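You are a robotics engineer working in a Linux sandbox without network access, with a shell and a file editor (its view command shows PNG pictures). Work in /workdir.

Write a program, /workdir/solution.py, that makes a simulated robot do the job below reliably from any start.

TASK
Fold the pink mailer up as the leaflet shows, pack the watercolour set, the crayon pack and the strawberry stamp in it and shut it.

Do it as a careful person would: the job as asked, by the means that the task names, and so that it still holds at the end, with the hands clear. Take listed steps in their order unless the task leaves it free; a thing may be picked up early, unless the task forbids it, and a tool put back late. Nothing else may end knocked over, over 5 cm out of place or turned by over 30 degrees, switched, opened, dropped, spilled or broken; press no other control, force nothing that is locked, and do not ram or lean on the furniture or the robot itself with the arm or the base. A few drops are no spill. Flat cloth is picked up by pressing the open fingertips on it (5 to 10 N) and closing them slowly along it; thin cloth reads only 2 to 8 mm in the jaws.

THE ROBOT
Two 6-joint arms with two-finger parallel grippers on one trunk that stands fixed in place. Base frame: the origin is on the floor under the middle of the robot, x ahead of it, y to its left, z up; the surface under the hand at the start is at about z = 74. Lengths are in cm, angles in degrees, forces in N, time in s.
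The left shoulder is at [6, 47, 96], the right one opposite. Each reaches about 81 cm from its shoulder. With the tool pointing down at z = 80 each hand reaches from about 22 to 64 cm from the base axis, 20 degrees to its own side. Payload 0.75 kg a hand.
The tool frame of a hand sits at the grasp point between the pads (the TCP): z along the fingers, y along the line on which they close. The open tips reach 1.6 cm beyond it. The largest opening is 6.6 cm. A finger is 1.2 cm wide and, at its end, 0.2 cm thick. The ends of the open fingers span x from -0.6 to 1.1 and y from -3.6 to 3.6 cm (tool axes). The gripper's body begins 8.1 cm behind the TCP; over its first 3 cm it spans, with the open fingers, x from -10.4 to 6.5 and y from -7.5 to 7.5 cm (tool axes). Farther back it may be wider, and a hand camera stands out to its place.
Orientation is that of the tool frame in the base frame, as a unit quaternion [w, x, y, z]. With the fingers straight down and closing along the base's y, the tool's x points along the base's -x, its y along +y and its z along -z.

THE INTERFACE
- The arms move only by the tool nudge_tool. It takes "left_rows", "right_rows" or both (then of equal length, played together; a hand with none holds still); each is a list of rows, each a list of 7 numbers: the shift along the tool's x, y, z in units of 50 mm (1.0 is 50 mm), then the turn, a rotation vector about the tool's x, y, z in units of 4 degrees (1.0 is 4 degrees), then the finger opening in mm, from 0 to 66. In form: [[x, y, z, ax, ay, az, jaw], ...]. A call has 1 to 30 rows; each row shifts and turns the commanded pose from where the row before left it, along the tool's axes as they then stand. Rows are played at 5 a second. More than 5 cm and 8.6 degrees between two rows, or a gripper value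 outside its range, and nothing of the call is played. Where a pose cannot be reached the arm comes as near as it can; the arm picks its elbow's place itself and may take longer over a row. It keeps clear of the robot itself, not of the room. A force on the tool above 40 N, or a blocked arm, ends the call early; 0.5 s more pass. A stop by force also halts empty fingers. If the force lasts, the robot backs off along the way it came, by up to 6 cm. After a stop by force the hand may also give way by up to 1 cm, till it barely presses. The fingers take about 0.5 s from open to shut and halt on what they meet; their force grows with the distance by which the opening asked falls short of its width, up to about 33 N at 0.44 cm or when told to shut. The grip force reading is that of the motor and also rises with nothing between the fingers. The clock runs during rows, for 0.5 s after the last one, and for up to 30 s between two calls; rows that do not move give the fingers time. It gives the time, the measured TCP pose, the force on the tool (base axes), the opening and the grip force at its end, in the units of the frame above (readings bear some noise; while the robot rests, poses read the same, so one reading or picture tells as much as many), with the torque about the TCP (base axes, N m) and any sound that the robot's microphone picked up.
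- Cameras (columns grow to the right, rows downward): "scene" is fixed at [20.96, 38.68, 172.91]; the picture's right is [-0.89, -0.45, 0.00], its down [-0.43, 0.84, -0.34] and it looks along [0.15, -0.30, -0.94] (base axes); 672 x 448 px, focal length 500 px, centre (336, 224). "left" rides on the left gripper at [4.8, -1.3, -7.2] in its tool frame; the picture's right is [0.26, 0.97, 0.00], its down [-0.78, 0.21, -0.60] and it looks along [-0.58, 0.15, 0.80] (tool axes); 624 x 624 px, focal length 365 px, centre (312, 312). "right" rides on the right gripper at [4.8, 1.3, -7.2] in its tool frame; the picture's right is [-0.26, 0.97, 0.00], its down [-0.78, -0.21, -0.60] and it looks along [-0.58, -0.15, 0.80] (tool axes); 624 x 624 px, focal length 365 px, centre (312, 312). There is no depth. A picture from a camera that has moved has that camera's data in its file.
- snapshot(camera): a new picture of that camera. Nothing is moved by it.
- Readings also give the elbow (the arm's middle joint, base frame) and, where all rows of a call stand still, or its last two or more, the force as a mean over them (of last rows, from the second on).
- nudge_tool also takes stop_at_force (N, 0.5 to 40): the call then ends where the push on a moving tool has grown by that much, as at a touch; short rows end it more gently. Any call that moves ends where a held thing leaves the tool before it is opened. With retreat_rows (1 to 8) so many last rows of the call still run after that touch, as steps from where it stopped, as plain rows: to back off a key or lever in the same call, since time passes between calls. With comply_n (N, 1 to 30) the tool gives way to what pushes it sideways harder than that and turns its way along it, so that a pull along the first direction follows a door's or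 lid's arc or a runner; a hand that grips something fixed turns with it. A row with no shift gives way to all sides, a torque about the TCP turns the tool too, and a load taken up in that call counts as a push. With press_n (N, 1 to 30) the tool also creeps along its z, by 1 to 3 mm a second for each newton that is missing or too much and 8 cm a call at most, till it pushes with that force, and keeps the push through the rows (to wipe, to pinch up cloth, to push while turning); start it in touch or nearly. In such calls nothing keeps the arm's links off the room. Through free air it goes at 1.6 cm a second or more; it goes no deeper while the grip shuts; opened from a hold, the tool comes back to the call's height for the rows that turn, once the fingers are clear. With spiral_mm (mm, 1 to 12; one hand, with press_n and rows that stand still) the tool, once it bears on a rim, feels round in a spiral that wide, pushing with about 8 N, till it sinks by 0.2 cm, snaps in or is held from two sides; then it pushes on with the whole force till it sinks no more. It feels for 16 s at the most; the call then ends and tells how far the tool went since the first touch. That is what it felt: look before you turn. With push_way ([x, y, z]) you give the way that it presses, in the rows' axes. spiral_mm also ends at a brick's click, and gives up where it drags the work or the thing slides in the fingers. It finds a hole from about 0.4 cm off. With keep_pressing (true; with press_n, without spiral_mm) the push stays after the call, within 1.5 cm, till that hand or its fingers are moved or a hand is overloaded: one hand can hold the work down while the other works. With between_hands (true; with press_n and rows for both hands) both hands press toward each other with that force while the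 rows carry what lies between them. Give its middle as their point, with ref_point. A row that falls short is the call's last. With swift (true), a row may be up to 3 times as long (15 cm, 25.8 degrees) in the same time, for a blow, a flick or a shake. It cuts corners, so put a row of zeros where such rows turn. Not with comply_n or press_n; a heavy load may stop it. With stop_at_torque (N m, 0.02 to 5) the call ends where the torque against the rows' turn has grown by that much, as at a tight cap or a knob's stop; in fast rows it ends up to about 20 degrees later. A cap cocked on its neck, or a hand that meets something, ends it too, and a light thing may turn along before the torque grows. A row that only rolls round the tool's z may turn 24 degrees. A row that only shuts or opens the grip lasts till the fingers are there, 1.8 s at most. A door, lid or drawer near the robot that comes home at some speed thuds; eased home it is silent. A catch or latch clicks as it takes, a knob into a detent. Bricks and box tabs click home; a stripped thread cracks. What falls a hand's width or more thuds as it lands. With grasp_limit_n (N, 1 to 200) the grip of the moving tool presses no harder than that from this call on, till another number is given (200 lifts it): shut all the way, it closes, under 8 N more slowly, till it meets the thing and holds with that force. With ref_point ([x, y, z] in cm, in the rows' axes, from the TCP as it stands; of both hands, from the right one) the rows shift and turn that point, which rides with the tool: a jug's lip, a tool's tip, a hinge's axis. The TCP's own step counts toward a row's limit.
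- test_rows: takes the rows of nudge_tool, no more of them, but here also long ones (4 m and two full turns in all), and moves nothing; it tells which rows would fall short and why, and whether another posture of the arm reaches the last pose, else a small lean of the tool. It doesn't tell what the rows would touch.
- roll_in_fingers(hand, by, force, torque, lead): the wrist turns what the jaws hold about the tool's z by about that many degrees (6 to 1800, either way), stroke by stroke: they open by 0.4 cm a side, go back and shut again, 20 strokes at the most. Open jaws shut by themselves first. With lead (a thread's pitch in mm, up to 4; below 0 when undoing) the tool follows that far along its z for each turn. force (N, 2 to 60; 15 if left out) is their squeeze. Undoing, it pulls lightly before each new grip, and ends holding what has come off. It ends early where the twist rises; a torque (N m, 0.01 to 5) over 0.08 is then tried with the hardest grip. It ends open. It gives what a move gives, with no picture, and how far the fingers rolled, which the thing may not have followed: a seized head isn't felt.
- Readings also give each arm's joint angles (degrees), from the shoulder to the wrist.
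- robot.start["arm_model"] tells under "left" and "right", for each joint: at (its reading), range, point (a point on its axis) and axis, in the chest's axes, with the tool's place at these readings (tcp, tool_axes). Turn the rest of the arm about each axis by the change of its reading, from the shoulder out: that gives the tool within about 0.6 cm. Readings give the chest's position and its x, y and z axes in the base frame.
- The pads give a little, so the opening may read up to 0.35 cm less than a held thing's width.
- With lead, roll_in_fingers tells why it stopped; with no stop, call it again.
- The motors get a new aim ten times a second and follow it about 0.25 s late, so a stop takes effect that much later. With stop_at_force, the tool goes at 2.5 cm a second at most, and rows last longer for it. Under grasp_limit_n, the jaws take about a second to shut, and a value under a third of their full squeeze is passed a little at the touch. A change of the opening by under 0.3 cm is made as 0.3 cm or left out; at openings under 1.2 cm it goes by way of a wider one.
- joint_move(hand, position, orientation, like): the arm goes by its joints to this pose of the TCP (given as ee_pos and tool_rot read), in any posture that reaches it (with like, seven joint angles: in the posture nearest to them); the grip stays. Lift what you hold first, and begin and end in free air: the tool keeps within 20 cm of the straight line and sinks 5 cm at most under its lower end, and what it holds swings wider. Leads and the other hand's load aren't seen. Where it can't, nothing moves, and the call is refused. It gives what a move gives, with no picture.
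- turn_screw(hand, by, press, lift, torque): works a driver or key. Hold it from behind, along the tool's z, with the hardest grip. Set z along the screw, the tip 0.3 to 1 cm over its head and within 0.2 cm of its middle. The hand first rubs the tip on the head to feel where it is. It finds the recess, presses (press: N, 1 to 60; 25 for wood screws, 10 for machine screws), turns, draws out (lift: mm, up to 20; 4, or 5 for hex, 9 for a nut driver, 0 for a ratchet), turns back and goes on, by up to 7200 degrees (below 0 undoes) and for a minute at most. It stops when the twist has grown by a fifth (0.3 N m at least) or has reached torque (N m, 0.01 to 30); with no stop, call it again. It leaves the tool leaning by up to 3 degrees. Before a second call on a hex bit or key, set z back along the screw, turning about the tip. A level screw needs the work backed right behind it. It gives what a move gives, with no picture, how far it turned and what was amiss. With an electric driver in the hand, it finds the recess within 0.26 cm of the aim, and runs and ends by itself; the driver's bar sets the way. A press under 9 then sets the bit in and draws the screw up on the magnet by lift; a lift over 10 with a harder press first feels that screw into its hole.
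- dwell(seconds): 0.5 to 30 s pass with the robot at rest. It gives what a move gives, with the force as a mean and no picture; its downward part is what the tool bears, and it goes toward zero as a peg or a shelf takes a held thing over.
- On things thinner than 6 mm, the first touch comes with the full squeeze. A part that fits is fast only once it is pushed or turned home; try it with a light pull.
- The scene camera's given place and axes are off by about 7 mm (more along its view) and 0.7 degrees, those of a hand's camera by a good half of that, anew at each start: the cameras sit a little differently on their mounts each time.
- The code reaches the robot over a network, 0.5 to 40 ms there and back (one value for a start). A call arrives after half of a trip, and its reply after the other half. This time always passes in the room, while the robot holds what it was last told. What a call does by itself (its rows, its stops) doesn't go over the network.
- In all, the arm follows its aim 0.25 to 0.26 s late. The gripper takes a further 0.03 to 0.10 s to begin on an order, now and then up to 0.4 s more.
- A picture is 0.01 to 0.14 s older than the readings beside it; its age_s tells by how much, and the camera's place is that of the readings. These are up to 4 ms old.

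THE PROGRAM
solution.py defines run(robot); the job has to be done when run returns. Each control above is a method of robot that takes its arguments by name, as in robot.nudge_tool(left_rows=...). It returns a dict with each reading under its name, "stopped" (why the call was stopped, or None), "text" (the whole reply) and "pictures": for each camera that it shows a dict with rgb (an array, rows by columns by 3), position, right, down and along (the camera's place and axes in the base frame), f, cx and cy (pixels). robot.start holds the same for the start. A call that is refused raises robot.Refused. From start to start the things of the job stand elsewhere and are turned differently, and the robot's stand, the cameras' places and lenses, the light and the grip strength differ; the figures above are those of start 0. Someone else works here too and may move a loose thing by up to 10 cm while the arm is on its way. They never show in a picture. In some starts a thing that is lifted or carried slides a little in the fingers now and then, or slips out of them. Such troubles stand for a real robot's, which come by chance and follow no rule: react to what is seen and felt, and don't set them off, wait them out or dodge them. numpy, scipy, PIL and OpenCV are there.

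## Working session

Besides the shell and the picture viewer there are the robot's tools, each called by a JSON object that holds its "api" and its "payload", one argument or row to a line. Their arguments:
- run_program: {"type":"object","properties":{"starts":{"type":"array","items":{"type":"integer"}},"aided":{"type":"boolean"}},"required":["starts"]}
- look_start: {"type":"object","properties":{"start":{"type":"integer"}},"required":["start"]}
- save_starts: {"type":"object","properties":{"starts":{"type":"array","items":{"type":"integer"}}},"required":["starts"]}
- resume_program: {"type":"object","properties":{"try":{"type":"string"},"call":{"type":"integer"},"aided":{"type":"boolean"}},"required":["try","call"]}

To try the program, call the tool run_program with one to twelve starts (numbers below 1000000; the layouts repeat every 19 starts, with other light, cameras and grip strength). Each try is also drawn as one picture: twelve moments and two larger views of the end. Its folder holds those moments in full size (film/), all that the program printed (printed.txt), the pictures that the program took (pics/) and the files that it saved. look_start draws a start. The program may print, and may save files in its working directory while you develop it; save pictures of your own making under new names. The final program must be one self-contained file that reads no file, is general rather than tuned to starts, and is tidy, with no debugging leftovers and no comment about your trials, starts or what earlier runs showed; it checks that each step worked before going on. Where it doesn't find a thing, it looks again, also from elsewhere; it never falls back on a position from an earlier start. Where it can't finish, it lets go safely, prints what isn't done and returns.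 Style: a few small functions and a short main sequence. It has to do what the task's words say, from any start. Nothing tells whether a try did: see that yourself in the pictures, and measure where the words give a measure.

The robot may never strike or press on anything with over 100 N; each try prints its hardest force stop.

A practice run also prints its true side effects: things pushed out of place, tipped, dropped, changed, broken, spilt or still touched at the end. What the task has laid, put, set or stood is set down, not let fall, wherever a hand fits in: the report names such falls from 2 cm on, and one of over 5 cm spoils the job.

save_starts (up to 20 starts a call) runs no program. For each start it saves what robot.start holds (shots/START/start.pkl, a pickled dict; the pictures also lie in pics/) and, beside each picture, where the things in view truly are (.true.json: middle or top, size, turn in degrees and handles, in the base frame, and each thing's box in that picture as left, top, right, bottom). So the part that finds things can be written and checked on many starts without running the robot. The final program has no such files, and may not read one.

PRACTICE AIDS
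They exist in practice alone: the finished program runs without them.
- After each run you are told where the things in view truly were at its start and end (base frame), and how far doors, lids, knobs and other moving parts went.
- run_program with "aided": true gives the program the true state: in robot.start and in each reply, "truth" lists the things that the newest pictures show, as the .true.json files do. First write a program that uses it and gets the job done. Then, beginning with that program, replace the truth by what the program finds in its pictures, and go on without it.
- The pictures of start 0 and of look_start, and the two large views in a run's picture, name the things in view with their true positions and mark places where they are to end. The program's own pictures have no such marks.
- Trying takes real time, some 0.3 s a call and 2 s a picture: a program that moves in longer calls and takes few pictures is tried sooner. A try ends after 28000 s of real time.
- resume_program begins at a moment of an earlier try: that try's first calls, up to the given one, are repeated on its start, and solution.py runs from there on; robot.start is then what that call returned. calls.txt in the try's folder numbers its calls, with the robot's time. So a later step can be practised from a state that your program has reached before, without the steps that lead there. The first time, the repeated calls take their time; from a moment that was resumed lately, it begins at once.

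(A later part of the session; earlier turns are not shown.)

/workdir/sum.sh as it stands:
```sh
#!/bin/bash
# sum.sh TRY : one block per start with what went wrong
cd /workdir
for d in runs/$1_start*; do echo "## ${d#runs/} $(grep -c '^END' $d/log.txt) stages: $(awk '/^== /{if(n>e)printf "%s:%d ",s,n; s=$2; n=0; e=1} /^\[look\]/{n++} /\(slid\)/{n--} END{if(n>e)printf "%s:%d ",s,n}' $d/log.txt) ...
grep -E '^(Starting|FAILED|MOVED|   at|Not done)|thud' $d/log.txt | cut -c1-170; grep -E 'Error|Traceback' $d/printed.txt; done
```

{"api": "run_program", "payload": {
  "starts": [13,3,4,6,8,9,0,5,12,14],
  "aided": true
}}

```text
start 13: the program ran to its end; ended at 755 s after 283 calls; force stops 4, the hardest at 46 N; side effects: none; picture: runs/085_start13/film.png
truly, at the start (base frame, cm): pink mailer middle [28.5, 3.7, 74.1], turned -68.0 degrees; watercolour set middle [32.0, -33.8, 75.7], turned -101.0 degrees; pink mailer inside top [28.8, 3.8, 74.3], turned -68.0 degrees; crayon pack middle [23.3, -32.4, 75.7], turned -96.0 degrees; strawberry stamp middle [40.7, -35.2, 75.8], turned -94.0 degrees; pink mailer back wall middle [37.8, 7.5, 74.1], turned to -0.0 degrees (shut 90.0, open 0.0); pink mailer right back ear middle [42.8, -5.1, 74.1], turned to 0.0 degrees (shut 90.0, open 0.0); pink mailer right outer wall middle [33.9, -9.5, 74.1], turned to 0.0 degrees (shut 90.0, open 0.0); pink mailer right wall top middle [35.3, -13.0, 74.1], turned to 0.0 degrees (shut 90.0, open 0.0); pink mailer front wall middle [19.2, -0.1, 74.1], turned to 0.0 degrees (shut 90.0, open 0.0); pink mailer right inner wall middle [36.7, -16.4, 74.1], turned to 0.0 degrees (shut 90.0, open 0.0); pink mailer right front ear middle [24.4, -12.6, 74.1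], turned to -0.0 degrees (shut 90.0, open 0.0); pink mailer lid middle [46.9, 11.2, 74.1], turned to 0.0 degrees (shut 90.0, open 0.0); pink mailer right lid wing middle [51.7, -0.1, 74.1], turned to 0.0 degrees (shut 90.0, open 0.0); prize board middle [32.0, -33.8, 74.4], turned -99.0 degrees; pink mailer left back ear middle [32.5, 19.9, 74.1], turned to 0.0 degrees (shut 90.0, open 0.0)
truly, at the end (base frame, cm): pink mailer middle [36.4, 20.3, 74.1], turned -95.0 degrees; watercolour set middle [32.0, -33.8, 75.7], turned -101.0 degrees; pink mailer inside top [36.8, 20.3, 74.3], turned -95.0 degrees; crayon pack middle [23.3, -32.4, 75.7], turned -96.0 degrees; strawberry stamp middle [40.7, -35.2, 75.8], turned -94.0 degrees; pink mailer left lid wing middle [47.4, 31.6, 87.1], turned to 12.6 degrees (shut 90.0, open 0.0); pink mailer tuck flap middle [49.2, 19.1, 96.1], turned to 0.0 degrees (shut 90.0, open 0.0); pink mailer left back ear middle [42.5, 31.5, 78.1], turned to 66.4 degrees (shut 90.0, open 0.0); pink mailer lid middle [46.8, 19.4, 86.9], turned to 4.0 degrees (shut 90.0, open 0.0); pink mailer left front ear middle [32.6, 31.1, 78.2], turned to 91.4 degrees (shut 90.0, open 0.0); pink mailer left inner wall middle [38.4, 41.9, 74.2], turned to -0.1 degrees (shut 90.0, open 0.0); pink mailer left wall top middle [38.0, 38.2, 74.2], turned to 0.8 degrees (shut 90.0, open 0.0); prize board middle [32.0, -33.8, 74.4], turned -99.0 degrees; pink mailer left outer wall middle [37.7, 34.5, 74.2], turned to 0.0 degrees (shut 90.0, open 0.0); pink mailer back wall middle [44.1, 19.6, 77.4], turned to 71.4 degrees (shut 90.0, open 0.0); pink mailer front wall middle [28.7, 21.0, 77.4], turned to 72.1 degrees (shut 90.0, open 0.0)
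truly, parts that move: pink mailer back wall turns from 90 (shut) to 0 (open) degrees: -0 at the start, -0 to 92 on the way, 71.4 at the end; pink mailer right back ear turns from 90 (shut) to 0 (open) degrees: 0 at the start, -5 to 141 on the way, 81.1 at the end; pink mailer right outer wall turns from 90 (shut) to 0 (open) degrees: 0 at the start, -3.5 to 89.4 on the way, 39.4 at the end; pink mailer right wall top turns from 90 (shut) to 0 (open) degrees: 0 at the start, -0.6 to 68.9 on the way, 36.2 at the end; pink mailer front wall turns from 90 (shut) to 0 (open) degrees: 0 at the start, 0 to 144.6 on the way, 72.1 at the end; pink mailer right inner wall turns from 90 (shut) to 0 (open) degrees: 0 at the start, 0 to 49.8 on the way, 27.4 at the end; pink mailer right front ear turns from 90 (shut) to 0 (open) degrees: -0 at the start, -22.1 to 141.2 on the way, 83 at the end; pink mailer lid turns from 90 (shut) to 0 (open) degrees: 0 at the start, -0.6 to 14.8 on the way, 4 at the end

start 3: the program ran to its end; ended at 853 s after 321 calls; force stops 3, the hardest at 52 N; side effects: none; picture: runs/085_start3/film.png
truly, at the start (base frame, cm): pink mailer middle [30.0, 6.0, 74.1], turned -115.0 degrees; watercolour set middle [42.3, -35.2, 75.7], turned 47.0 degrees; pink mailer inside top [30.4, 5.8, 74.3], turned -115.0 degrees; crayon pack middle [48.9, -41.0, 75.7], turned 52.0 degrees; strawberry stamp middle [35.7, -29.4, 75.8], turned 54.0 degrees; pink mailer right outer wall middle [24.0, -6.9, 74.1], turned to 0.0 degrees (shut 90.0, open 0.0); pink mailer right back ear middle [33.3, -10.4, 74.1], turned to 0.0 degrees (shut 90.0, open 0.0); pink mailer right wall top middle [22.4, -10.3, 74.1], turned to 0.0 degrees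 (shut 90.0, open 0.0); pink mailer back wall middle [39.1, 1.7, 74.1], turned to -0.0 degrees (shut 90.0, open 0.0); pink mailer right inner wall middle [20.9, -13.7, 74.1], turned to 0.0 degrees (shut 90.0, open 0.0); pink mailer front wall middle [20.9, 10.2, 74.1], turned to 0.0 degrees (shut 90.0, open 0.0); pink mailer right lid wing middle [43.0, -13.6, 74.1], turned to 0.0 degrees (shut 90.0, open 0.0); pink mailer lid middle [48.1, -2.4, 74.1], turned to 0.0 degrees (shut 90.0, open 0.0); pink mailer left outer wall middle [36.0, 18.9, 74.1], turned to 0.0 degrees (shut 90.0, open 0.0); pink mailer left back ear middle [44.7, 14.0, 74.1], turned to 0.0 degrees (shut 90.0, open 0.0); prize board middle [42.3, -35.2, 74.4], turned 49.0 degrees
truly, at the end (base frame, cm): pink mailer middle [31.6, 15.6, 74.1], turned -115.0 degrees; watercolour set middle [42.3, -35.2, 75.7], turned 47.0 degrees; pink mailer inside top [32.0, 15.4, 74.3], turned -115.0 degrees; crayon pack middle [48.9, -41.0, 75.7], turned 52.0 degrees; strawberry stamp middle [35.7, -29.4, 75.8], turned 54.0 degrees; pink mailer left lid wing middle [47.0, 21.6, 86.6], turned to 28.7 degrees (shut 90.0, open 0.0); prize board middle [42.3, -35.2, 74.4], turned 49.0 degrees; pink mailer left inner wall middle [40.8, 35.2, 74.2], turned to -0.1 degrees (shut 90.0, open 0.0); pink mailer left front ear middle [31.8, 26.9, 78.1], turned to 92.5 degrees (shut 90.0, open 0.0); pink mailer left back ear middle [41.7, 23.5, 78.4], turned to 71.3 degrees (shut 90.0, open 0.0); pink mailer left wall top middle [39.2, 31.8, 74.2], turned to 1.1 degrees (shut 90.0, open 0.0); pink mailer left outer wall middle [37.7, 28.5, 74.1], turned to -0.0 degrees (shut 90.0, open 0.0); pink mailer tuck flap middle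 [46.1, 8.8, 94.9], turned to 0.0 degrees (shut 90.0, open 0.0); pink mailer lid middle [42.9, 10.3, 86.1], turned to 7.6 degrees (shut 90.0, open 0.0); pink mailer front wall middle [24.8, 18.8, 77.4], turned to 74.6 degrees (shut 90.0, open 0.0); pink mailer back wall middle [39.2, 12.0, 77.1], turned to 60.4 degrees (shut 90.0, open 0.0)
truly, parts that move: pink mailer right outer wall turns from 90 (shut) to 0 (open) degrees: 0 at the start, -1.6 to 85.9 on the way, 33 at the end; pink mailer right back ear turns from 90 (shut) to 0 (open) degrees: 0 at the start, -4.7 to 141.3 on the way, 80.1 at the end; pink mailer right wall top turns from 90 (shut) to 0 (open) degrees: 0 at the start, -1 to 58.5 on the way, 31.1 at the end; pink mailer back wall turns from 90 (shut) to 0 (open) degrees: -0 at the start, -0.1 to 92 on the way, 60.4 at the end; pink mailer right inner wall turns from 90 (shut) to 0 (open) degrees: 0 at the start, 0 to 55.9 on the way, 28.5 at the end; pink mailer front wall turns from 90 (shut) to 0 (open) degrees: 0 at the start, 0 to 146.2 on the way, 74.6 at the end; pink mailer right lid wing turns from 90 (shut) to 0 (open) degrees: 0 at the start, 0 to 9.7 on the way, 5 at the end; pink mailer lid turns from 90 (shut) to 0 (open) degrees: 0 at the start, 0 to 21.5 on the way, 7.6 at the end

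start 4: the program ran to its end; ended at 797 s after 298 calls; force stops 4, the hardest at 40 N; side effects: none; picture: runs/085_start4/film.png
truly, at the start (base frame, cm): pink mailer middle [29.6, 2.8, 74.2], turned -62.0 degrees; watercolour set middle [38.8, -34.3, 75.7], turned -1.0 degrees; pink mailer inside top [29.9, 3.0, 74.3], turned -62.0 degrees; crayon pack middle [39.0, -43.1, 75.8], turned 4.0 degrees; strawberry stamp middle [38.6, -25.5, 75.8], turned 6.0 degrees; pink mailer front wall middle [20.7, -2.0, 74.1], turned to 0.0 degrees (shut 90.0, open 0.0); pink mailer right outer wall middle [36.4, -9.7, 74.2], turned to 0.0 degrees (shut 90.0, open 0.0); pink mailer back wall middle [38.4, 7.6, 74.2], turned to -0.0 degrees (shut 90.0, open 0.0); pink mailer right front ear middle [27.3, -13.8, 74.1], turned to -0.0 degrees (shut 90.0, open 0.0); pink mailer right wall top middle [38.1, -13.0, 74.2], turned to -0.0 degrees (shut 90.0, open 0.0); prize board middle [38.8, -34.3, 74.5], turned 1.0 degrees; pink mailer right back ear middle [44.7, -4.3, 74.2], turned to -0.0 degrees (shut 90.0, open 0.0); pink mailer left outer wall middle [22.8, 15.3, 74.2], turned to -0.0 degrees (shut 90.0, open 0.0); pink mailer right inner wall middle [39.9, -16.2, 74.2], turned to -0.0 degrees (shut 90.0, open 0.0); pink mailer left back ear middle [31.9, 19.4, 74.2], turned to 0.0 degrees (shut 90.0, open 0.0); pink mailer left wall top middle [21.0, 18.6, 74.2], turned to -0.0 degrees (shut 90.0, open 0.0)
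truly, at the end (base frame, cm): pink mailer middle [35.1, 15.8, 74.1], turned -96.0 degrees; watercolour set middle [38.6, -34.3, 75.7], turned 0.0 degrees; pink mailer inside top [35.5, 15.7, 74.3], turned -96.0 degrees; crayon pack middle [38.9, -43.1, 75.7], turned 5.0 degrees; strawberry stamp middle [38.2, -25.5, 75.8], turned 7.0 degrees; pink mailer left lid wing middle [44.8, 27.1, 87.4], turned to 2.0 degrees (shut 90.0, open 0.0); pink mailer tuck flap middle [44.4, 14.8, 96.8], turned to 0.1 degrees (shut 90.0, open 0.0); pink mailer left back ear middle [40.6, 26.2, 77.9], turned to 81.4 degrees (shut 90.0, open 0.0); pink mailer left inner wall middle [37.4, 37.3, 74.2], turned to -0.0 degrees (shut 90.0, open 0.0); prize board middle [38.6, -34.3, 74.4], turned 2.0 degrees; pink mailer left wall top middle [37.0, 33.7, 74.2], turned to 0.6 degrees (shut 90.0, open 0.0); pink mailer left front ear middle [32.2, 27.0, 77.7], turned to 82.2 degrees (shut 90.0, open 0.0); pink mailer lid middle [43.6, 14.9, 87.3], turned to 5.8 degrees (shut 90.0, open 0.0); pink mailer left outer wall middle [36.6, 30.0, 74.2], turned to 0.0 degrees (shut 90.0, open 0.0); pink mailer back wall middle [42.4, 15.0, 77.5], turned to 79.0 degrees (shut 90.0, open 0.0); pink mailer front wall middle [28.1, 16.5, 77.5], turned to 84.1 degrees (shut 90.0, open 0.0)
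truly, parts that move: pink mailer front wall turns from 90 (shut) to 0 (open) degrees: 0 at the start, 0 to 144.7 on the way, 84.1 at the end; pink mailer right outer wall turns from 90 (shut) to 0 (open) degrees: 0 at the start, -2.7 to 75.1 on the way, 56 at the end; pink mailer back wall turns from 90 (shut) to 0 (open) degrees: -0 at the start, -0 to 92 on the way, 79 at the end; pink mailer right front ear turns from 90 (shut) to 0 (open) degrees: -0 at the start, -22.5 to 139.6 on the way, 83.9 at the end; pink mailer right wall top turns from 90 (shut) to 0 (open) degrees: -0 at the start, -0.9 to 14.4 on the way, 1.2 at the end; pink mailer right back ear turns from 90 (shut) to 0 (open) degrees: -0 at the start, -4.7 to 142.6 on the way, 88.6 at the end; pink mailer left outer wall turns from 90 (shut) to 0 (open) degrees: -0 at the start, -0.1 to 1.4 on the way, 0 at the end; pink mailer right inner wall turns from 90 (shut) to 0 (open) degrees: -0 at the start, -0 to 36.5 on the way, 16.9 at the end

start 6: the program ran to its end; ended at 851 s after 326 calls; force stops 3, the hardest at 55 N; side effects: none; picture: runs/085_start6/film.png
truly, at the start (base frame, cm): pink mailer middle [26.9, 7.5, 74.1], turned -105.0 degrees; watercolour set middle [37.8, -31.4, 75.7], turned -177.0 degrees; pink mailer inside top [27.3, 7.4, 74.3], turned -105.0 degrees; crayon pack middle [37.0, -22.7, 75.7], turned -172.0 degrees; strawberry stamp middle [38.7, -40.2, 75.8], turned -170.0 degrees; prize board middle [37.8, -31.4, 74.4], turned -175.0 degrees; pink mailer back wall middle [36.6, 5.0, 74.1], turned to -0.0 degrees (shut 90.0, open 0.0); pink mailer right outer wall middle [23.2, -6.2, 74.1], turned to 0.0 degrees (shut 90.0, open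 0.0); pink mailer right back ear middle [33.0, -8.0, 74.1], turned to 0.0 degrees (shut 90.0, open 0.0); pink mailer right wall top middle [22.3, -9.8, 74.1], turned to 0.0 degrees (shut 90.0, open 0.0); pink mailer front wall middle [17.2, 10.1, 74.1], turned to 0.0 degrees (shut 90.0, open 0.0); pink mailer right inner wall middle [21.3, -13.4, 74.1], turned to 0.0 degrees (shut 90.0, open 0.0); pink mailer lid middle [46.2, 2.4, 74.1], turned to 0.0 degrees (shut 90.0, open 0.0); pink mailer right lid wing middle [43.1, -9.4, 74.1], turned to 0.0 degrees (shut 90.0, open 0.0); pink mailer left back ear middle [39.9, 18.0, 74.1], turned to 0.0 degrees (shut 90.0, open 0.0); pink mailer left outer wall middle [30.5, 21.3, 74.1], turned to 0.0 degrees (shut 90.0, open 0.0)
truly, at the end (base frame, cm): pink mailer middle [32.8, 14.7, 74.1], turned -112.0 degrees; watercolour set middle [37.8, -31.4, 75.7], turned -177.0 degrees; pink mailer inside top [33.2, 14.6, 74.3], turned -112.0 degrees; crayon pack middle [37.0, -22.7, 75.7], turned -172.0 degrees; strawberry stamp middle [38.7, -40.2, 75.8], turned -170.0 degrees; pink mailer left lid wing middle [45.8, 22.4, 87.2], turned to 30.8 degrees (shut 90.0, open 0.0); pink mailer left inner wall middle [40.8, 34.9, 74.2], turned to -0.1 degrees (shut 90.0, open 0.0); prize board middle [37.8, -31.4, 74.4], turned -175.0 degrees; pink mailer left front ear middle [32.1, 26.1, 78.2], turned to 93.6 degrees (shut 90.0, open 0.0); pink mailer left wall top middle [39.4, 31.5, 74.2], turned to 0.8 degrees (shut 90.0, open 0.0); pink mailer left back ear middle [41.9, 23.6, 78.2], turned to 68.0 degrees (shut 90.0, open 0.0); pink mailer left outer wall middle [38.0, 28.0, 74.2], turned to 0.0 degrees (shut 90.0, open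 0.0); pink mailer tuck flap middle [44.6, 10.1, 96.1], turned to 0.0 degrees (shut 90.0, open 0.0); pink mailer lid middle [42.6, 10.9, 86.8], turned to 8.2 degrees (shut 90.0, open 0.0); pink mailer front wall middle [25.7, 17.5, 77.4], turned to 72.3 degrees (shut 90.0, open 0.0); pink mailer back wall middle [40.1, 11.8, 77.3], turned to 68.9 degrees (shut 90.0, open 0.0)
truly, parts that move: pink mailer back wall turns from 90 (shut) to 0 (open) degrees: -0 at the start, -0.1 to 92 on the way, 68.9 at the end; pink mailer right outer wall turns from 90 (shut) to 0 (open) degrees: 0 at the start, -1.3 to 86.2 on the way, 30.9 at the end; pink mailer right back ear turns from 90 (shut) to 0 (open) degrees: 0 at the start, -1.9 to 140.2 on the way, 79.6 at the end; pink mailer right wall top turns from 90 (shut) to 0 (open) degrees: 0 at the start, -1 to 86.6 on the way, 46.1 at the end; pink mailer front wall turns from 90 (shut) to 0 (open) degrees: 0 at the start, 0 to 143.2 on the way, 72.3 at the end; pink mailer right inner wall turns from 90 (shut) to 0 (open) degrees: 0 at the start, 0 to 56 on the way, 28.7 at the end; pink mailer lid turns from 90 (shut) to 0 (open) degrees: 0 at the start, 0 to 22.2 on the way, 8.2 at the end; pink mailer right lid wing turns from 90 (shut) to 0 (open) degrees: 0 at the start, 0 to 11 on the way, 11 at the end

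start 8: the program ran to its end; ended at 1206 s after 452 calls; force stops 0; side effects: none; picture: runs/085_start8/film.png
truly, at the start (base frame, cm): pink mailer middle [27.8, 5.0, 74.2], turned -67.0 degrees; watercolour set middle [36.2, -31.0, 75.7], turned 138.0 degrees; pink mailer inside top [28.2, 5.1, 74.3], turned -67.0 degrees; crayon pack middle [41.8, -24.3, 75.8], turned 143.0 degrees; strawberry stamp middle [30.6, -37.8, 75.8], turned 145.0 degrees; prize board middle [36.2, -31.0, 74.5], turned 140.0 degrees; pink mailer right inner wall middle [36.2, -15.0, 74.1], turned to -0.0 degrees (shut 90.0, open 0.0); pink mailer right outer wall middle [33.4, -8.2, 74.2], turned to 0.0 degrees (shut 90.0, open 0.0); pink mailer right wall top middle [34.8, -11.6, 74.2], turned to -0.0 degrees (shut 90.0, open 0.0); pink mailer front wall middle [18.6, 1.1, 74.2], turned to -0.0 degrees (shut 90.0, open 0.0); pink mailer back wall middle [37.1, 8.9, 74.1], turned to 0.0 degrees (shut 90.0, open 0.0); pink mailer right front ear middle [23.9, -11.3, 74.2], turned to -0.0 degrees (shut 90.0, open 0.0); pink mailer right back ear middle [42.2, -3.6, 74.1], turned to 0.0 degrees (shut 90.0, open 0.0); pink mailer left outer wall middle [22.3, 18.1, 74.2], turned to 0.0 degrees (shut 90.0, open 0.0); pink mailer lid middle [46.2, 12.7, 74.1], turned to -0.0 degrees (shut 90.0, open 0.0); pink mailer left back ear middle [31.8, 21.2, 74.1], turned to 0.0 degrees (shut 90.0, open 0.0)
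truly, at the end (base frame, cm): prize board middle [33.8, -30.9, 74.4], turned 150.0 degrees; pink mailer right wall top middle [40.0, -11.2, 80.9], turned to 94.2 degrees (shut 90.0, open 0.0); pink mailer left wall top middle [38.9, 9.8, 80.9], turned to 94.4 degrees (shut 90.0, open 0.0); pink mailer right outer wall middle [40.0, -11.5, 77.6], turned to 89.6 degrees (shut 90.0, open 0.0); pink mailer right inner wall middle [40.0, -10.8, 77.5], turned to 85.1 degrees (shut 90.0, open 0.0); pink mailer right lid wing middle [40.0, -10.2, 78.2], turned to 95.0 degrees (shut 90.0, open 0.0); pink mailer left outer wall middle [38.9, 10.1, 77.6], turned to 89.6 degrees (shut 90.0, open 0.0); pink mailer left inner wall middle [38.9, 9.4, 77.5], turned to 85.0 degrees (shut 90.0, open 0.0); pink mailer left lid wing middle [39.0, 8.8, 78.2], turned to 93.8 degrees (shut 90.0, open 0.0)
truly, parts that move: pink mailer right inner wall turns from 90 (shut) to 0 (open) degrees: -0 at the start, -0 to 109.3 on the way, 85.1 at the end; pink mailer right outer wall turns from 90 (shut) to 0 (open) degrees: 0 at the start, -0.5 to 90.4 on the way, 89.6 at the end; pink mailer right wall top turns from 90 (shut) to 0 (open) degrees: -0 at the start, -1 to 95 on the way, 94.2 at the end; pink mailer front wall turns from 90 (shut) to 0 (open) degrees: -0 at the start, -0 to 145.1 on the way, 89.2 at the end; pink mailer back wall turns from 90 (shut) to 0 (open) degrees: 0 at the start, -0.1 to 91.1 on the way, 91.1 at the end; pink mailer right front ear turns from 90 (shut) to 0 (open) degrees: -0 at the start, -23.8 to 141.2 on the way, 89.6 at the end; pink mailer right back ear turns from 90 (shut) to 0 (open) degrees: 0 at the start, -3.3 to 141.5 on the way, 89.6 at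 the end; pink mailer left outer wall turns from 90 (shut) to 0 (open) degrees: 0 at the start, -0.6 to 90.4 on the way, 89.6 at the end

start 9: the program ran to its end; ended at 1239 s after 468 calls; force stops 0; side effects: none; picture: runs/085_start9/film.png
truly, at the start (base frame, cm): pink mailer middle [28.3, 14.2, 74.1], turned -80.0 degrees; watercolour set middle [45.3, -32.4, 75.7], turned -29.0 degrees; pink mailer inside top [28.7, 14.3, 74.3], turned -80.0 degrees; crayon pack middle [41.4, -40.2, 75.7], turned -24.0 degrees; strawberry stamp middle [49.2, -24.5, 75.8], turned -22.0 degrees; pink mailer back wall middle [38.2, 16.0, 74.1], turned to -0.0 degrees (shut 90.0, open 0.0); pink mailer right back ear middle [40.5, 2.8, 74.1], turned to 0.0 degrees (shut 90.0, open 0.0); pink mailer right outer wall middle [30.9, 0.2, 74.1], turned to 0.0 degrees (shut 90.0, open 0.0); pink mailer right wall top middle [31.5, -3.5, 74.1], turned to 0.0 degrees (shut 90.0, open 0.0); pink mailer front wall middle [18.4, 12.4, 74.1], turned to 0.0 degrees (shut 90.0, open 0.0); pink mailer lid middle [47.9, 17.8, 74.1], turned to 0.0 degrees (shut 90.0, open 0.0); pink mailer right inner wall middle [32.2, -7.1, 74.1], turned to 0.0 degrees (shut 90.0, open 0.0); pink mailer right lid wing middle [50.2, 5.8, 74.1], turned to 0.0 degrees (shut 90.0, open 0.0); pink mailer right front ear middle [21.0, -0.9, 74.1], turned to -0.0 degrees (shut 90.0, open 0.0); prize board middle [45.3, -32.4, 74.4], turned -27.0 degrees; pink mailer left back ear middle [35.6, 29.3, 74.1], turned to 0.0 degrees (shut 90.0, open 0.0)
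truly, at the end (base frame, cm): prize board middle [45.3, -32.4, 74.4], turned -27.0 degrees; pink mailer right wall top middle [39.2, -11.0, 80.9], turned to 93.6 degrees (shut 90.0, open 0.0); pink mailer left wall top middle [37.9, 10.0, 80.9], turned to 94.4 degrees (shut 90.0, open 0.0); pink mailer right outer wall middle [39.2, -11.3, 77.6], turned to 89.6 degrees (shut 90.0, open 0.0); pink mailer right inner wall middle [39.2, -10.6, 77.6], turned to 85.8 degrees (shut 90.0, open 0.0); pink mailer right lid wing middle [39.1, -10.1, 78.2], turned to 93.1 degrees (shut 90.0, open 0.0); pink mailer left outer wall middle [37.8, 10.3, 77.6], turned to 89.6 degrees (shut 90.0, open 0.0); pink mailer left inner wall middle [37.9, 9.6, 77.5], turned to 85.0 degrees (shut 90.0, open 0.0); pink mailer left lid wing middle [37.9, 9.0, 78.2], turned to 92.9 degrees (shut 90.0, open 0.0)
truly, parts that move: pink mailer back wall turns from 90 (shut) to 0 (open) degrees: -0 at the start, -0 to 91.1 on the way, 91.1 at the end; pink mailer right back ear turns from 90 (shut) to 0 (open) degrees: 0 at the start, -4.2 to 138.5 on the way, 89.6 at the end; pink mailer right outer wall turns from 90 (shut) to 0 (open) degrees: 0 at the start, -1.8 to 90.4 on the way, 89.6 at the end; pink mailer right wall top turns from 90 (shut) to 0 (open) degrees: 0 at the start, -1 to 98.9 on the way, 93.6 at the end; pink mailer front wall turns from 90 (shut) to 0 (open) degrees: 0 at the start, 0 to 145.1 on the way, 89.2 at the end; pink mailer lid turns from 90 (shut) to 0 (open) degrees: 0 at the start, 0 to 90.9 on the way, 90.9 at the end; pink mailer right inner wall turns from 90 (shut) to 0 (open) degrees: 0 at the start, 0 to 109.1 on the way, 85.8 at the end; pink mailer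 right lid wing turns from 90 (shut) to 0 (open) degrees: 0 at the start, -0.3 to 164.5 on the way, 93.1 at the end

start 0: the program ran to its end; ended at 1238 s after 453 calls; force stops 0; side effects: none; picture: runs/085_start0/film.png
truly, at the start (base frame, cm): pink mailer middle [28.8, 18.9, 74.1], turned -97.0 degrees; watercolour set middle [45.3, -25.5, 75.7], turned 64.0 degrees; pink mailer inside top [29.2, 18.8, 74.3], turned -97.0 degrees; crayon pack middle [53.4, -29.1, 75.7], turned 69.0 degrees; strawberry stamp middle [37.3, -21.9, 75.8], turned 71.0 degrees; prize board middle [45.3, -25.5, 74.4], turned 66.0 degrees; pink mailer back wall middle [38.8, 17.6, 74.1], turned to -0.0 degrees (shut 90.0, open 0.0); pink mailer right back ear middle [37.0, 4.3, 74.1], turned to 0.0 degrees (shut 90.0, open 0.0); pink mailer right outer wall middle [27.1, 4.7, 74.1], turned to 0.0 degrees (shut 90.0, open 0.0); pink mailer right wall top middle [26.6, 1.0, 74.1], turned to 0.0 degrees (shut 90.0, open 0.0); pink mailer front wall middle [18.9, 20.1, 74.1], turned to 0.0 degrees (shut 90.0, open 0.0); pink mailer lid middle [48.6, 16.4, 74.1], turned to 0.0 degrees (shut 90.0, open 0.0); pink mailer right front ear middle [17.3, 6.7, 74.1], turned to -0.0 degrees (shut 90.0, open 0.0); pink mailer right inner wall middle [26.2, -2.6, 74.1], turned to 0.0 degrees (shut 90.0, open 0.0); pink mailer right lid wing middle [47.2, 4.2, 74.1], turned to 0.0 degrees (shut 90.0, open 0.0); pink mailer left back ear middle [40.3, 31.1, 74.1], turned to 0.0 degrees (shut 90.0, open 0.0)
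truly, at the end (base frame, cm): prize board middle [45.2, -25.5, 74.4], turned 66.0 degrees; pink mailer right wall top middle [39.5, -10.7, 80.9], turned to 93.3 degrees (shut 90.0, open 0.0); pink mailer left wall top middle [38.6, 10.3, 80.9], turned to 94.2 degrees (shut 90.0, open 0.0); pink mailer right outer wall middle [39.5, -11.0, 77.6], turned to 89.6 degrees (shut 90.0, open 0.0); pink mailer right inner wall middle [39.4, -10.3, 77.6], turned to 86.1 degrees (shut 90.0, open 0.0); pink mailer right lid wing middle [39.4, -9.6, 78.2], turned to 94.6 degrees (shut 90.0, open 0.0); pink mailer left outer wall middle [38.6, 10.7, 77.6], turned to 89.6 degrees (shut 90.0, open 0.0); pink mailer left inner wall middle [38.6, 10.0, 77.5], turned to 85.2 degrees (shut 90.0, open 0.0); pink mailer left lid wing middle [38.6, 9.4, 78.2], turned to 93.8 degrees (shut 90.0, open 0.0)
truly, parts that move: pink mailer back wall turns from 90 (shut) to 0 (open) degrees: -0 at the start, -0.1 to 91.1 on the way, 91.1 at the end; pink mailer right back ear turns from 90 (shut) to 0 (open) degrees: 0 at the start, -5.8 to 141.7 on the way, 89.6 at the end; pink mailer right outer wall turns from 90 (shut) to 0 (open) degrees: 0 at the start, -4.7 to 90.4 on the way, 89.6 at the end; pink mailer right wall top turns from 90 (shut) to 0 (open) degrees: 0 at the start, -1 to 98.2 on the way, 93.3 at the end; pink mailer front wall turns from 90 (shut) to 0 (open) degrees: 0 at the start, 0 to 146 on the way, 89.2 at the end; pink mailer lid turns from 90 (shut) to 0 (open) degrees: 0 at the start, 0 to 90.9 on the way, 90.9 at the end; pink mailer right front ear turns from 90 (shut) to 0 (open) degrees: -0 at the start, -26.2 to 141.4 on the way, 89.6 at the end; pink mailer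 right inner wall turns from 90 (shut) to 0 (open) degrees: 0 at the start, 0 to 109.3 on the way, 86.1 at the end

start 5: the program ran to its end; ended at 769 s after 283 calls; force stops 4, the hardest at 40 N; side effects: none; picture: runs/085_start5/film.png
truly, at the start (base frame, cm): pink mailer middle [31.0, 2.2, 74.1], turned -102.0 degrees; watercolour set middle [52.5, -29.1, 75.7], turned -86.0 degrees; pink mailer inside top [31.4, 2.2, 74.3], turned -102.0 degrees; crayon pack middle [43.7, -30.0, 75.7], turned -81.0 degrees; strawberry stamp middle [61.2, -28.2, 75.8], turned -79.0 degrees; pink mailer back wall middle [40.9, 0.1, 74.1], turned to -0.0 degrees (shut 90.0, open 0.0); pink mailer left outer wall middle [34.1, 16.2, 74.1], turned to 0.0 degrees (shut 90.0, open 0.0); pink mailer left back ear middle [43.6, 13.3, 74.1], turned to 0.0 degrees (shut 90.0, open 0.0); pink mailer front wall middle [21.2, 4.4, 74.1], turned to 0.0 degrees (shut 90.0, open 0.0); pink mailer left wall top middle [34.8, 19.8, 74.1], turned to 0.0 degrees (shut 90.0, open 0.0); pink mailer lid middle [50.5, -2.0, 74.1], turned to 0.0 degrees (shut 90.0, open 0.0); pink mailer right outer wall middle [28.0, -11.7, 74.1], turned to 0.0 degrees (shut 90.0, open 0.0); pink mailer right back ear middle [37.9, -13.1, 74.1], turned to 0.0 degrees (shut 90.0, open 0.0); pink mailer left front ear middle [24.2, 17.5, 74.1], turned to -0.0 degrees (shut 90.0, open 0.0); pink mailer left lid wing middle [53.2, 10.0, 74.1], turned to 0.0 degrees (shut 90.0, open 0.0); pink mailer left inner wall middle [35.6, 23.4, 74.1], turned to 0.0 degrees (shut 90.0, open 0.0)
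truly, at the end (base frame, cm): pink mailer middle [35.9, 12.5, 74.1], turned -97.0 degrees; watercolour set middle [52.5, -29.1, 75.7], turned -86.0 degrees; pink mailer inside top [36.3, 12.5, 74.3], turned -97.0 degrees; crayon pack middle [43.7, -30.0, 75.7], turned -81.0 degrees; strawberry stamp middle [61.2, -28.2, 75.8], turned -79.0 degrees; pink mailer left lid wing middle [46.2, 23.6, 87.4], turned to 3.2 degrees (shut 90.0, open 0.0); pink mailer left inner wall middle [38.5, 34.0, 74.2], turned to 0.2 degrees (shut 90.0, open 0.0); pink mailer left wall top middle [38.1, 30.4, 74.2], turned to 0.9 degrees (shut 90.0, open 0.0); pink mailer left back ear middle [41.6, 22.9, 78.0], turned to 80.6 degrees (shut 90.0, open 0.0); pink mailer tuck flap middle [46.1, 11.3, 96.7], turned to 0.0 degrees (shut 90.0, open 0.0); pink mailer left front ear middle [33.4, 23.8, 77.6], turned to 81.6 degrees (shut 90.0, open 0.0); pink mailer left outer wall middle [37.6, 26.7, 74.2], turned to 0.0 degrees (shut 90.0, open 0.0); prize board middle [52.5, -29.1, 74.4], turned -84.0 degrees; pink mailer lid middle [44.8, 11.4, 87.2], turned to 4.0 degrees (shut 90.0, open 0.0); pink mailer back wall middle [43.2, 11.6, 77.5], turned to 77.9 degrees (shut 90.0, open 0.0); pink mailer front wall middle [29.1, 13.3, 77.5], turned to 86.2 degrees (shut 90.0, open 0.0)
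truly, parts that move: pink mailer back wall turns from 90 (shut) to 0 (open) degrees: -0 at the start, -0.1 to 92 on the way, 77.9 at the end; pink mailer left outer wall turns from 90 (shut) to 0 (open) degrees: 0 at the start, 0 to 0.8 on the way, 0 at the end; pink mailer left back ear turns from 90 (shut) to 0 (open) degrees: 0 at the start, -5.1 to 140.1 on the way, 80.6 at the end; pink mailer front wall turns from 90 (shut) to 0 (open) degrees: 0 at the start, 0 to 145.7 on the way, 86.2 at the end; pink mailer left wall top turns from 90 (shut) to 0 (open) degrees: 0 at the start, 0 to 1 on the way, 0.9 at the end; pink mailer lid turns from 90 (shut) to 0 (open) degrees: 0 at the start, -0.5 to 14.8 on the way, 4 at the end; pink mailer right outer wall turns from 90 (shut) to 0 (open) degrees: 0 at the start, -3.3 to 77.1 on the way, 38.9 at the end; pink mailer right back ear turns from 90 (shut) to 0 (open) degrees: 0 at the start, -5.1 to 141.7 on the way, 81.4 at the end

start 12: the program ran to its end; ended at 1187 s after 464 calls; force stops 2, the hardest at 40 N; side effects: none; picture: runs/085_start12/film.png
truly, at the start (base frame, cm): pink mailer middle [35.2, 18.0, 74.1], turned -125.0 degrees; watercolour set middle [51.1, -25.3, 75.7], turned -76.0 degrees; pink mailer inside top [35.5, 17.8, 74.3], turned -125.0 degrees; crayon pack middle [42.7, -27.7, 75.7], turned -71.0 degrees; strawberry stamp middle [59.6, -22.8, 75.8], turned -69.0 degrees; pink mailer right back ear middle [35.6, 1.3, 74.1], turned to 0.0 degrees (shut 90.0, open 0.0); pink mailer right outer wall middle [27.0, 6.4, 74.1], turned to 0.0 degrees (shut 90.0, open 0.0); pink mailer back wall middle [43.4, 12.3, 74.1], turned to -0.0 degrees (shut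 90.0, open 0.0); pink mailer right wall top middle [24.9, 3.3, 74.1], turned to 0.0 degrees (shut 90.0, open 0.0); pink mailer right inner wall middle [22.8, 0.3, 74.1], turned to 0.0 degrees (shut 90.0, open 0.0); pink mailer right lid wing middle [44.6, -3.5, 74.1], turned to 0.0 degrees (shut 90.0, open 0.0); pink mailer right front ear middle [19.3, 12.6, 74.1], turned to -0.0 degrees (shut 90.0, open 0.0); pink mailer lid middle [51.5, 6.6, 74.1], turned to 0.0 degrees (shut 90.0, open 0.0); pink mailer front wall middle [27.0, 23.8, 74.1], turned to 0.0 degrees (shut 90.0, open 0.0); pink mailer left back ear middle [51.0, 23.4, 74.1], turned to 0.0 degrees (shut 90.0, open 0.0); pink mailer left outer wall middle [43.3, 29.7, 74.1], turned to 0.0 degrees (shut 90.0, open 0.0)
truly, at the end (base frame, cm): pink mailer middle [33.1, -0.5, 74.2], turned -64.0 degrees; watercolour set middle [32.1, 1.3, 75.1], turned -154.0 degrees; pink mailer inside top [33.4, -0.3, 74.3], turned -64.0 degrees; crayon pack middle [35.2, -4.6, 75.1], turned -154.0 degrees; strawberry stamp middle [59.3, -23.4, 75.8], turned -81.0 degrees; pink mailer left lid wing middle [33.4, 13.3, 87.5], turned to -1.6 degrees (shut 90.0, open 0.0); prize board middle [51.1, -25.3, 74.4], turned -74.0 degrees; pink mailer right lid wing middle [44.1, -8.7, 87.5], turned to 0.1 degrees (shut 90.0, open 0.0); pink mailer right wall top middle [37.7, -9.9, 80.9], turned to 91.6 degrees (shut 90.0, open 0.0); pink mailer tuck flap middle [38.2, 2.0, 96.9], turned to 0.0 degrees (shut 90.0, open 0.0); pink mailer right outer wall middle [37.9, -10.2, 77.6], turned to 89.6 degrees (shut 90.0, open 0.0); pink mailer right inner wall middle [37.5, -9.6, 77.6], turned to 87.8 degrees (shut 90.0, open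 0.0); pink mailer left back ear middle [31.7, 10.6, 77.5], turned to 89.6 degrees (shut 90.0, open 0.0); pink mailer left wall top middle [28.4, 9.0, 80.9], turned to 94.9 degrees (shut 90.0, open 0.0); pink mailer lid middle [38.7, 2.3, 87.4], turned to 4.3 degrees (shut 90.0, open 0.0); pink mailer left outer wall middle [28.3, 9.3, 77.6], turned to 89.6 degrees (shut 90.0, open 0.0)
truly, parts that move: pink mailer right back ear turns from 90 (shut) to 0 (open) degrees: 0 at the start, -5.4 to 144.2 on the way, 89.6 at the end; pink mailer right outer wall turns from 90 (shut) to 0 (open) degrees: 0 at the start, -2.2 to 90.4 on the way, 89.6 at the end; pink mailer back wall turns from 90 (shut) to 0 (open) degrees: -0 at the start, -0 to 89.3 on the way, 89.3 at the end; pink mailer right wall top turns from 90 (shut) to 0 (open) degrees: 0 at the start, -1 to 95.6 on the way, 91.6 at the end; pink mailer right inner wall turns from 90 (shut) to 0 (open) degrees: 0 at the start, 0 to 110.3 on the way, 87.8 at the end; pink mailer right lid wing turns from 90 (shut) to 0 (open) degrees: 0 at the start, 0 to 0.3 on the way, 0.1 at the end; pink mailer right front ear turns from 90 (shut) to 0 (open) degrees: -0 at the start, -25.7 to 141.7 on the way, 89.6 at the end; pink mailer lid turns from 90 (shut) to 0 (open) degrees: 0 at the start, 0 to 16.1 on the way, 4.3 at the end

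start 14: the program ran to its end; ended at 846 s after 307 calls; force stops 3, the hardest at 40 N; side effects: none; picture: runs/085_start14/film.png
truly, at the start (base frame, cm): pink mailer middle [29.1, 3.0, 74.1], turned -109.0 degrees; watercolour set middle [39.3, -29.3, 75.7], turned -90.0 degrees; pink mailer inside top [29.5, 2.9, 74.3], turned -109.0 degrees; crayon pack middle [30.5, -29.6, 75.7], turned -85.0 degrees; strawberry stamp middle [48.1, -29.0, 75.8], turned -83.0 degrees; pink mailer back wall middle [38.6, -0.3, 74.1], turned to -0.0 degrees (shut 90.0, open 0.0); pink mailer right outer wall middle [24.4, -10.5, 74.1], turned to 0.0 degrees (shut 90.0, open 0.0); pink mailer front wall middle [19.7, 6.3, 74.1], turned to 0.0 degrees (shut 90.0, open 0.0); pink mailer right back ear middle [34.0, -13.0, 74.1], turned to 0.0 degrees (shut 90.0, open 0.0); pink mailer right wall top middle [23.2, -14.0, 74.1], turned to 0.0 degrees (shut 90.0, open 0.0); prize board middle [39.3, -29.3, 74.4], turned -88.0 degrees; pink mailer right inner wall middle [21.9, -17.5, 74.1], turned to 0.0 degrees (shut 90.0, open 0.0); pink mailer left outer wall middle [33.8, 16.4, 74.1], turned to 0.0 degrees (shut 90.0, open 0.0); pink mailer lid middle [47.9, -3.6, 74.1], turned to 0.0 degrees (shut 90.0, open 0.0); pink mailer left back ear middle [43.0, 12.4, 74.1], turned to 0.0 degrees (shut 90.0, open 0.0); pink mailer right lid wing middle [44.0, -15.2, 74.1], turned to 0.0 degrees (shut 90.0, open 0.0)
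truly, at the end (base frame, cm): pink mailer middle [36.6, 11.7, 74.1], turned -89.0 degrees; watercolour set middle [39.3, -29.3, 75.7], turned -90.0 degrees; pink mailer inside top [37.0, 11.7, 74.3], turned -89.0 degrees; crayon pack middle [30.5, -29.6, 75.7], turned -85.0 degrees; strawberry stamp middle [48.1, -29.0, 75.8], turned -83.0 degrees; pink mailer left lid wing middle [45.1, 24.1, 87.4], turned to 2.8 degrees (shut 90.0, open 0.0); pink mailer left inner wall middle [36.3, 33.4, 74.2], turned to -0.1 degrees (shut 90.0, open 0.0); pink mailer left back ear middle [41.0, 22.8, 78.0], turned to 81.1 degrees (shut 90.0, open 0.0); pink mailer left wall top middle [36.3, 29.7, 74.2], turned to 0.9 degrees (shut 90.0, open 0.0); pink mailer tuck flap middle [46.2, 11.9, 96.7], turned to 0.1 degrees (shut 90.0, open 0.0); prize board middle [39.3, -29.3, 74.4], turned -88.0 degrees; pink mailer left front ear middle [32.5, 22.5, 77.6], turned to 83.2 degrees (shut 90.0, open 0.0); pink mailer left outer wall middle [36.4, 26.0, 74.2], turned to 0.1 degrees (shut 90.0, open 0.0); pink mailer lid middle [45.4, 11.9, 87.2], turned to 9.0 degrees (shut 90.0, open 0.0); pink mailer back wall middle [44.1, 11.8, 77.5], turned to 76.4 degrees (shut 90.0, open 0.0); pink mailer front wall middle [29.7, 11.6, 77.5], turned to 86.1 degrees (shut 90.0, open 0.0)
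truly, parts that move: pink mailer back wall turns from 90 (shut) to 0 (open) degrees: -0 at the start, -0.1 to 92 on the way, 76.4 at the end; pink mailer right outer wall turns from 90 (shut) to 0 (open) degrees: 0 at the start, -2.5 to 76.5 on the way, 38.2 at the end; pink mailer front wall turns from 90 (shut) to 0 (open) degrees: 0 at the start, 0 to 147.1 on the way, 86.1 at the end; pink mailer right back ear turns from 90 (shut) to 0 (open) degrees: 0 at the start, -2.6 to 139.9 on the way, 80.5 at the end; pink mailer right wall top turns from 90 (shut) to 0 (open) degrees: 0 at the start, -0.9 to 16 on the way, 4.4 at the end; pink mailer right inner wall turns from 90 (shut) to 0 (open) degrees: 0 at the start, 0 to 28.3 on the way, 12.6 at the end; pink mailer left outer wall turns from 90 (shut) to 0 (open) degrees: 0 at the start, -0.1 to 2.2 on the way, 0.1 at the end; pink mailer lid turns from 90 (shut) to 0 (open) degrees: 0 at the start, 0 to 24.5 on the way, 9 at the end
```

```bash
cd /workdir; ./sum.sh 085
```

```text
## 085_start0 1 stages: 0:2 2:2 10:2 13:2 16:2  #453 t=1238 x=39.0 y=0.1 yaw=3 lid=89 tuck=90 Lw=87(!94) Rw=95 e=0.89
## 085_start12 0 stages: 0:2 10:4 13:2 15:8  #463 t=1186 x=32.5(!33.1) y=-0.7 yaw=26 e=0.94
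Starting over: stopped in row 8 (left hand): the force on the tool passed its limit at 40 N (the readings are from after the stop); the commanded pose is now the measured
   at ['kink_flap:965', 'pry:851', 'move:280', '_play2:1467'] 260
Starting over: stopped in row 8 (left hand): the force on the tool passed its limit at 40 N (the readings are from after the stop); the commanded pose is now the measured
   at ['kink_flap:965', 'pry:851', 'move:280', '_play2:1467'] 274
FAILED Trouble("the strawberry stamp can't be packed") ['steps:1513', 'pack:1235'] 463
## 085_start13 0 stages: 0:2 9:4  #282 t=753 x=36.7 y=19.9 yaw=-6 front=73 back=71 Lfe=88 Lbe=75(!66) Lw=15 Rfe=91 Rbe=90 Ro=37 Rt=9 Ri=55 e=0.92
Starting over: stopped in row 13 (left hand): the force on the tool passed its limit at 40 N (the readings are from after the stop); the commanded pose is now the measure
   at ['roll_side:1015', 'hold_ears:756', 'take_hold:738', 'move:280', '_play2:1467'] 219
Starting over: stopped in row 13 (left hand): the force on the tool passed its limit at 40 N (the readings are from after the stop); the commanded pose is now the measure
   at ['roll_side:1015', 'hold_ears:756', 'take_hold:738', 'move:280', '_play2:1467'] 230
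Starting over: stopped in row 12 (right hand): the force on the tool passed its limit at 40 N (the readings are from after the stop); the commanded pose is now the measur
   at ['roll_side:1024', 'move:280', '_play2:1467'] 245
MOVED [36.4 14.6 -4.9] [35.4 11.7 -4.9]
Starting over: stopped in row 2 (right hand): the force on the tool passed its limit at 46 N (the readings are from after the stop); the commanded pose is now the measure
   at ['roll_side:1028', 'seat_tabs:998', 'move:280', '_play2:1467'] 276
MOVED [36.5 18.8 -7.1] [35.1 12.3 -7.1]
FAILED Trouble("roll side with the right hand doesn't work") ['steps:1513', 'fold:1343'] 282
## 085_start14 0 stages: 0:2 2:2 9:4  #306 t=844 x=37.0 y=12.1 yaw=1 front=88 back=77 lid=8 Lfe=102(!83) Lbe=104(!81) Rfe=87 Rbe=84 Ro=47 Rt=26 Ri=-28 
Starting over: stopped in row 13 (left hand): the force on the tool passed its limit at 40 N (the readings are from after the stop); the commanded pose is now the measure
   at ['roll_side:1015', 'hold_ears:756', 'take_hold:738', 'move:280', '_play2:1467'] 239
Starting over: stopped in row 10 (right hand): the force on the tool passed its limit at 40 N (the readings are from after the stop); the commanded pose is now the measur
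   at ['roll_side:1024', 'move:280', '_play2:1467'] 254
Starting over: stopped in row 12 (right hand): the force on the tool passed its limit at 40 N (the readings are from after the stop); the commanded pose is now the measur
   at ['roll_side:1024', 'move:280', '_play2:1467'] 278
Starting over: the right hand can't reach [31.6 -1.6 82.2]
   at ['roll_side:1020', 'move:275'] 299
FAILED Trouble("roll side with the right hand doesn't work") ['steps:1513', 'fold:1343'] 306
## 085_start3 0 stages: 0:2 9:4  #320 t=850 x=31.6 y=15.3 yaw=-26 front=76 back=62 lid=3 Lfe=92 Lbe=71 Lw=33 Rfe=91 Rbe=81 Ro=35 Rt=1 Ri=60 e=0.95
Starting over: stopped in row 13 (left hand): the force on the tool passed its limit at 40 N (the readings are from after the stop); the commanded pose is now the measure
   at ['roll_side:1015', 'hold_ears:756', 'take_hold:738', 'move:280', '_play2:1467'] 219
Starting over: stopped in row 11 (right hand): the force on the tool passed its limit at 40 N (the readings are from after the stop); the commanded pose is now the measur
   at ['roll_side:1024', 'move:280', '_play2:1467'] 234
Starting over: stopped in row 2 (right hand): the force on the tool passed its limit at 52 N (the readings are from after the stop); the commanded pose is now the measure
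   at ['roll_side:1028', 'seat_tabs:998', 'move:280', '_play2:1467'] 265
MOVED [38.8 19.2 -1.5] [35.5 12.4 -7.5]
MOVED [ 32.5  14.1 -18. ] [35.  11.5 -6. ]
MOVED [ 32.4  13.9 -18. ] [35.  11.5 -6. ]
MOVED [ 32.1  14.4 -24. ] [35.  11.5 -6. ]
MOVED [ 32.2  14.8 -24. ] [35.  11.5 -6. ]
Starting over: the mailer doesn't slide into place
   at [] 316
FAILED Trouble("roll side with the right hand doesn't work") ['steps:1513', 'fold:1343'] 320
## 085_start4 0 stages: 0:2 9:4  #297 t=795 x=35.6(!35.1) y=15.5 yaw=-7 front=86 back=78 lid=8 Lfe=84 Lbe=86 Rfe=92 Rbe=87 Ro=36 Rt=59 Ri=-18 e=0.
Starting over: stopped in row 13 (left hand): the force on the tool passed its limit at 40 N (the readings are from after the stop); the commanded pose is now the measure
   at ['roll_side:1015', 'hold_ears:756', 'take_hold:738', 'move:280', '_play2:1467'] 228
Starting over: stopped in row 12 (right hand): the force on the tool passed its limit at 40 N (the readings are from after the stop); the commanded pose is now the measur
   at ['roll_side:1024', 'move:280', '_play2:1467'] 243
Starting over: stopped in row 11 (right hand): the force on the tool passed its limit at 40 N (the readings are from after the stop); the commanded pose is now the measur
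   at ['roll_side:1024', 'move:280', '_play2:1467'] 267
Starting over: stopped in row 12 (right hand): the force on the tool passed its limit at 40 N (the readings are from after the stop); the commanded pose is now the measur
   at ['roll_side:1024', 'move:280', '_play2:1467'] 291
FAILED Trouble("roll side with the right hand doesn't work") ['steps:1513', 'fold:1343'] 297
## 085_start5 0 stages: 0:2 2:2 9:4  #282 t=767 x=35.6 y=12.2 yaw=-7 front=88 back=77 Lfe=84 Lbe=83 Lw=7 Rfe=91 Rbe=90 Ro=40 Rt=-3 Ri=17 e=0.98
Starting over: stopped in row 13 (left hand): the force on the tool passed its limit at 40 N (the readings are from after the stop); the commanded pose is now the measure
   at ['roll_side:1015', 'hold_ears:756', 'take_hold:738', 'move:280', '_play2:1467'] 230
Starting over: stopped in row 13 (left hand): the force on the tool passed its limit at 40 N (the readings are from after the stop); the commanded pose is now the measure
   at ['roll_side:1015', 'hold_ears:756', 'take_hold:738', 'move:280', '_play2:1467'] 241
Starting over: stopped in row 12 (right hand): the force on the tool passed its limit at 40 N (the readings are from after the stop); the commanded pose is now the measur
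   at ['roll_side:1024', 'move:280', '_play2:1467'] 256
MOVED [36.7 14.5 -4.5] [35.7 11.4 -4.5]
Starting over: stopped in row 13 (left hand): the force on the tool passed its limit at 40 N (the readings are from after the stop); the commanded pose is now the measure
   at ['roll_side:1015', 'hold_ears:756', 'take_hold:738', 'move:280', '_play2:1467'] 276
FAILED Trouble("roll side with the right hand doesn't work") ['steps:1513', 'fold:1343'] 282
## 085_start6 0 stages: 0:2 9:4  #325 t=848 x=32.5 y=14.7 yaw=-22 front=75 back=72 lid=4 Lfe=85(!94) Lbe=67 Lw=30 Rfe=47 Rbe=81 Ro=32 Rt=12 Ri=62 
Starting over: stopped in row 13 (left hand): the force on the tool passed its limit at 40 N (the readings are from after the stop); the commanded pose is now the measure
   at ['roll_side:1015', 'hold_ears:756', 'take_hold:738', 'move:280', '_play2:1467'] 219
Starting over: stopped in row 11 (right hand): the force on the tool passed its limit at 40 N (the readings are from after the stop); the commanded pose is now the measur
   at ['roll_side:1024', 'move:280', '_play2:1467'] 234
Starting over: stopped in row 2 (right hand): the force on the tool passed its limit at 55 N (the readings are from after the stop); the commanded pose is now the measure
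   at ['roll_side:1028', 'seat_tabs:998', 'move:280', '_play2:1467'] 270
MOVED [37.7 19.2 -1.4] [35.4 12.7 -7.4]
MOVED [ 32.4  13.9 -18. ] [35.  11.5 -6. ]
MOVED [ 32.2  14.5 -24. ] [35.  11.5 -6. ]
Starting over: the mailer doesn't slide into place
   at [] 321
FAILED Trouble("roll side with the right hand doesn't work") ['steps:1513', 'fold:1343'] 325
## 085_start8 1 stages: 0:2 10:2 13:2 16:2  #452 t=1206 x=39.0(!39.5) y=-0.5 yaw=4 lid=89 tuck=90 Lw=93 Rw=96 e=0.92
## 085_start9 1 stages: 0:2 10:2 13:3 16:2  #468 t=1238 x=38.8 y=-0.3 yaw=4 lid=90 tuck=90 Lw=94 Rw=96 e=0.87
```

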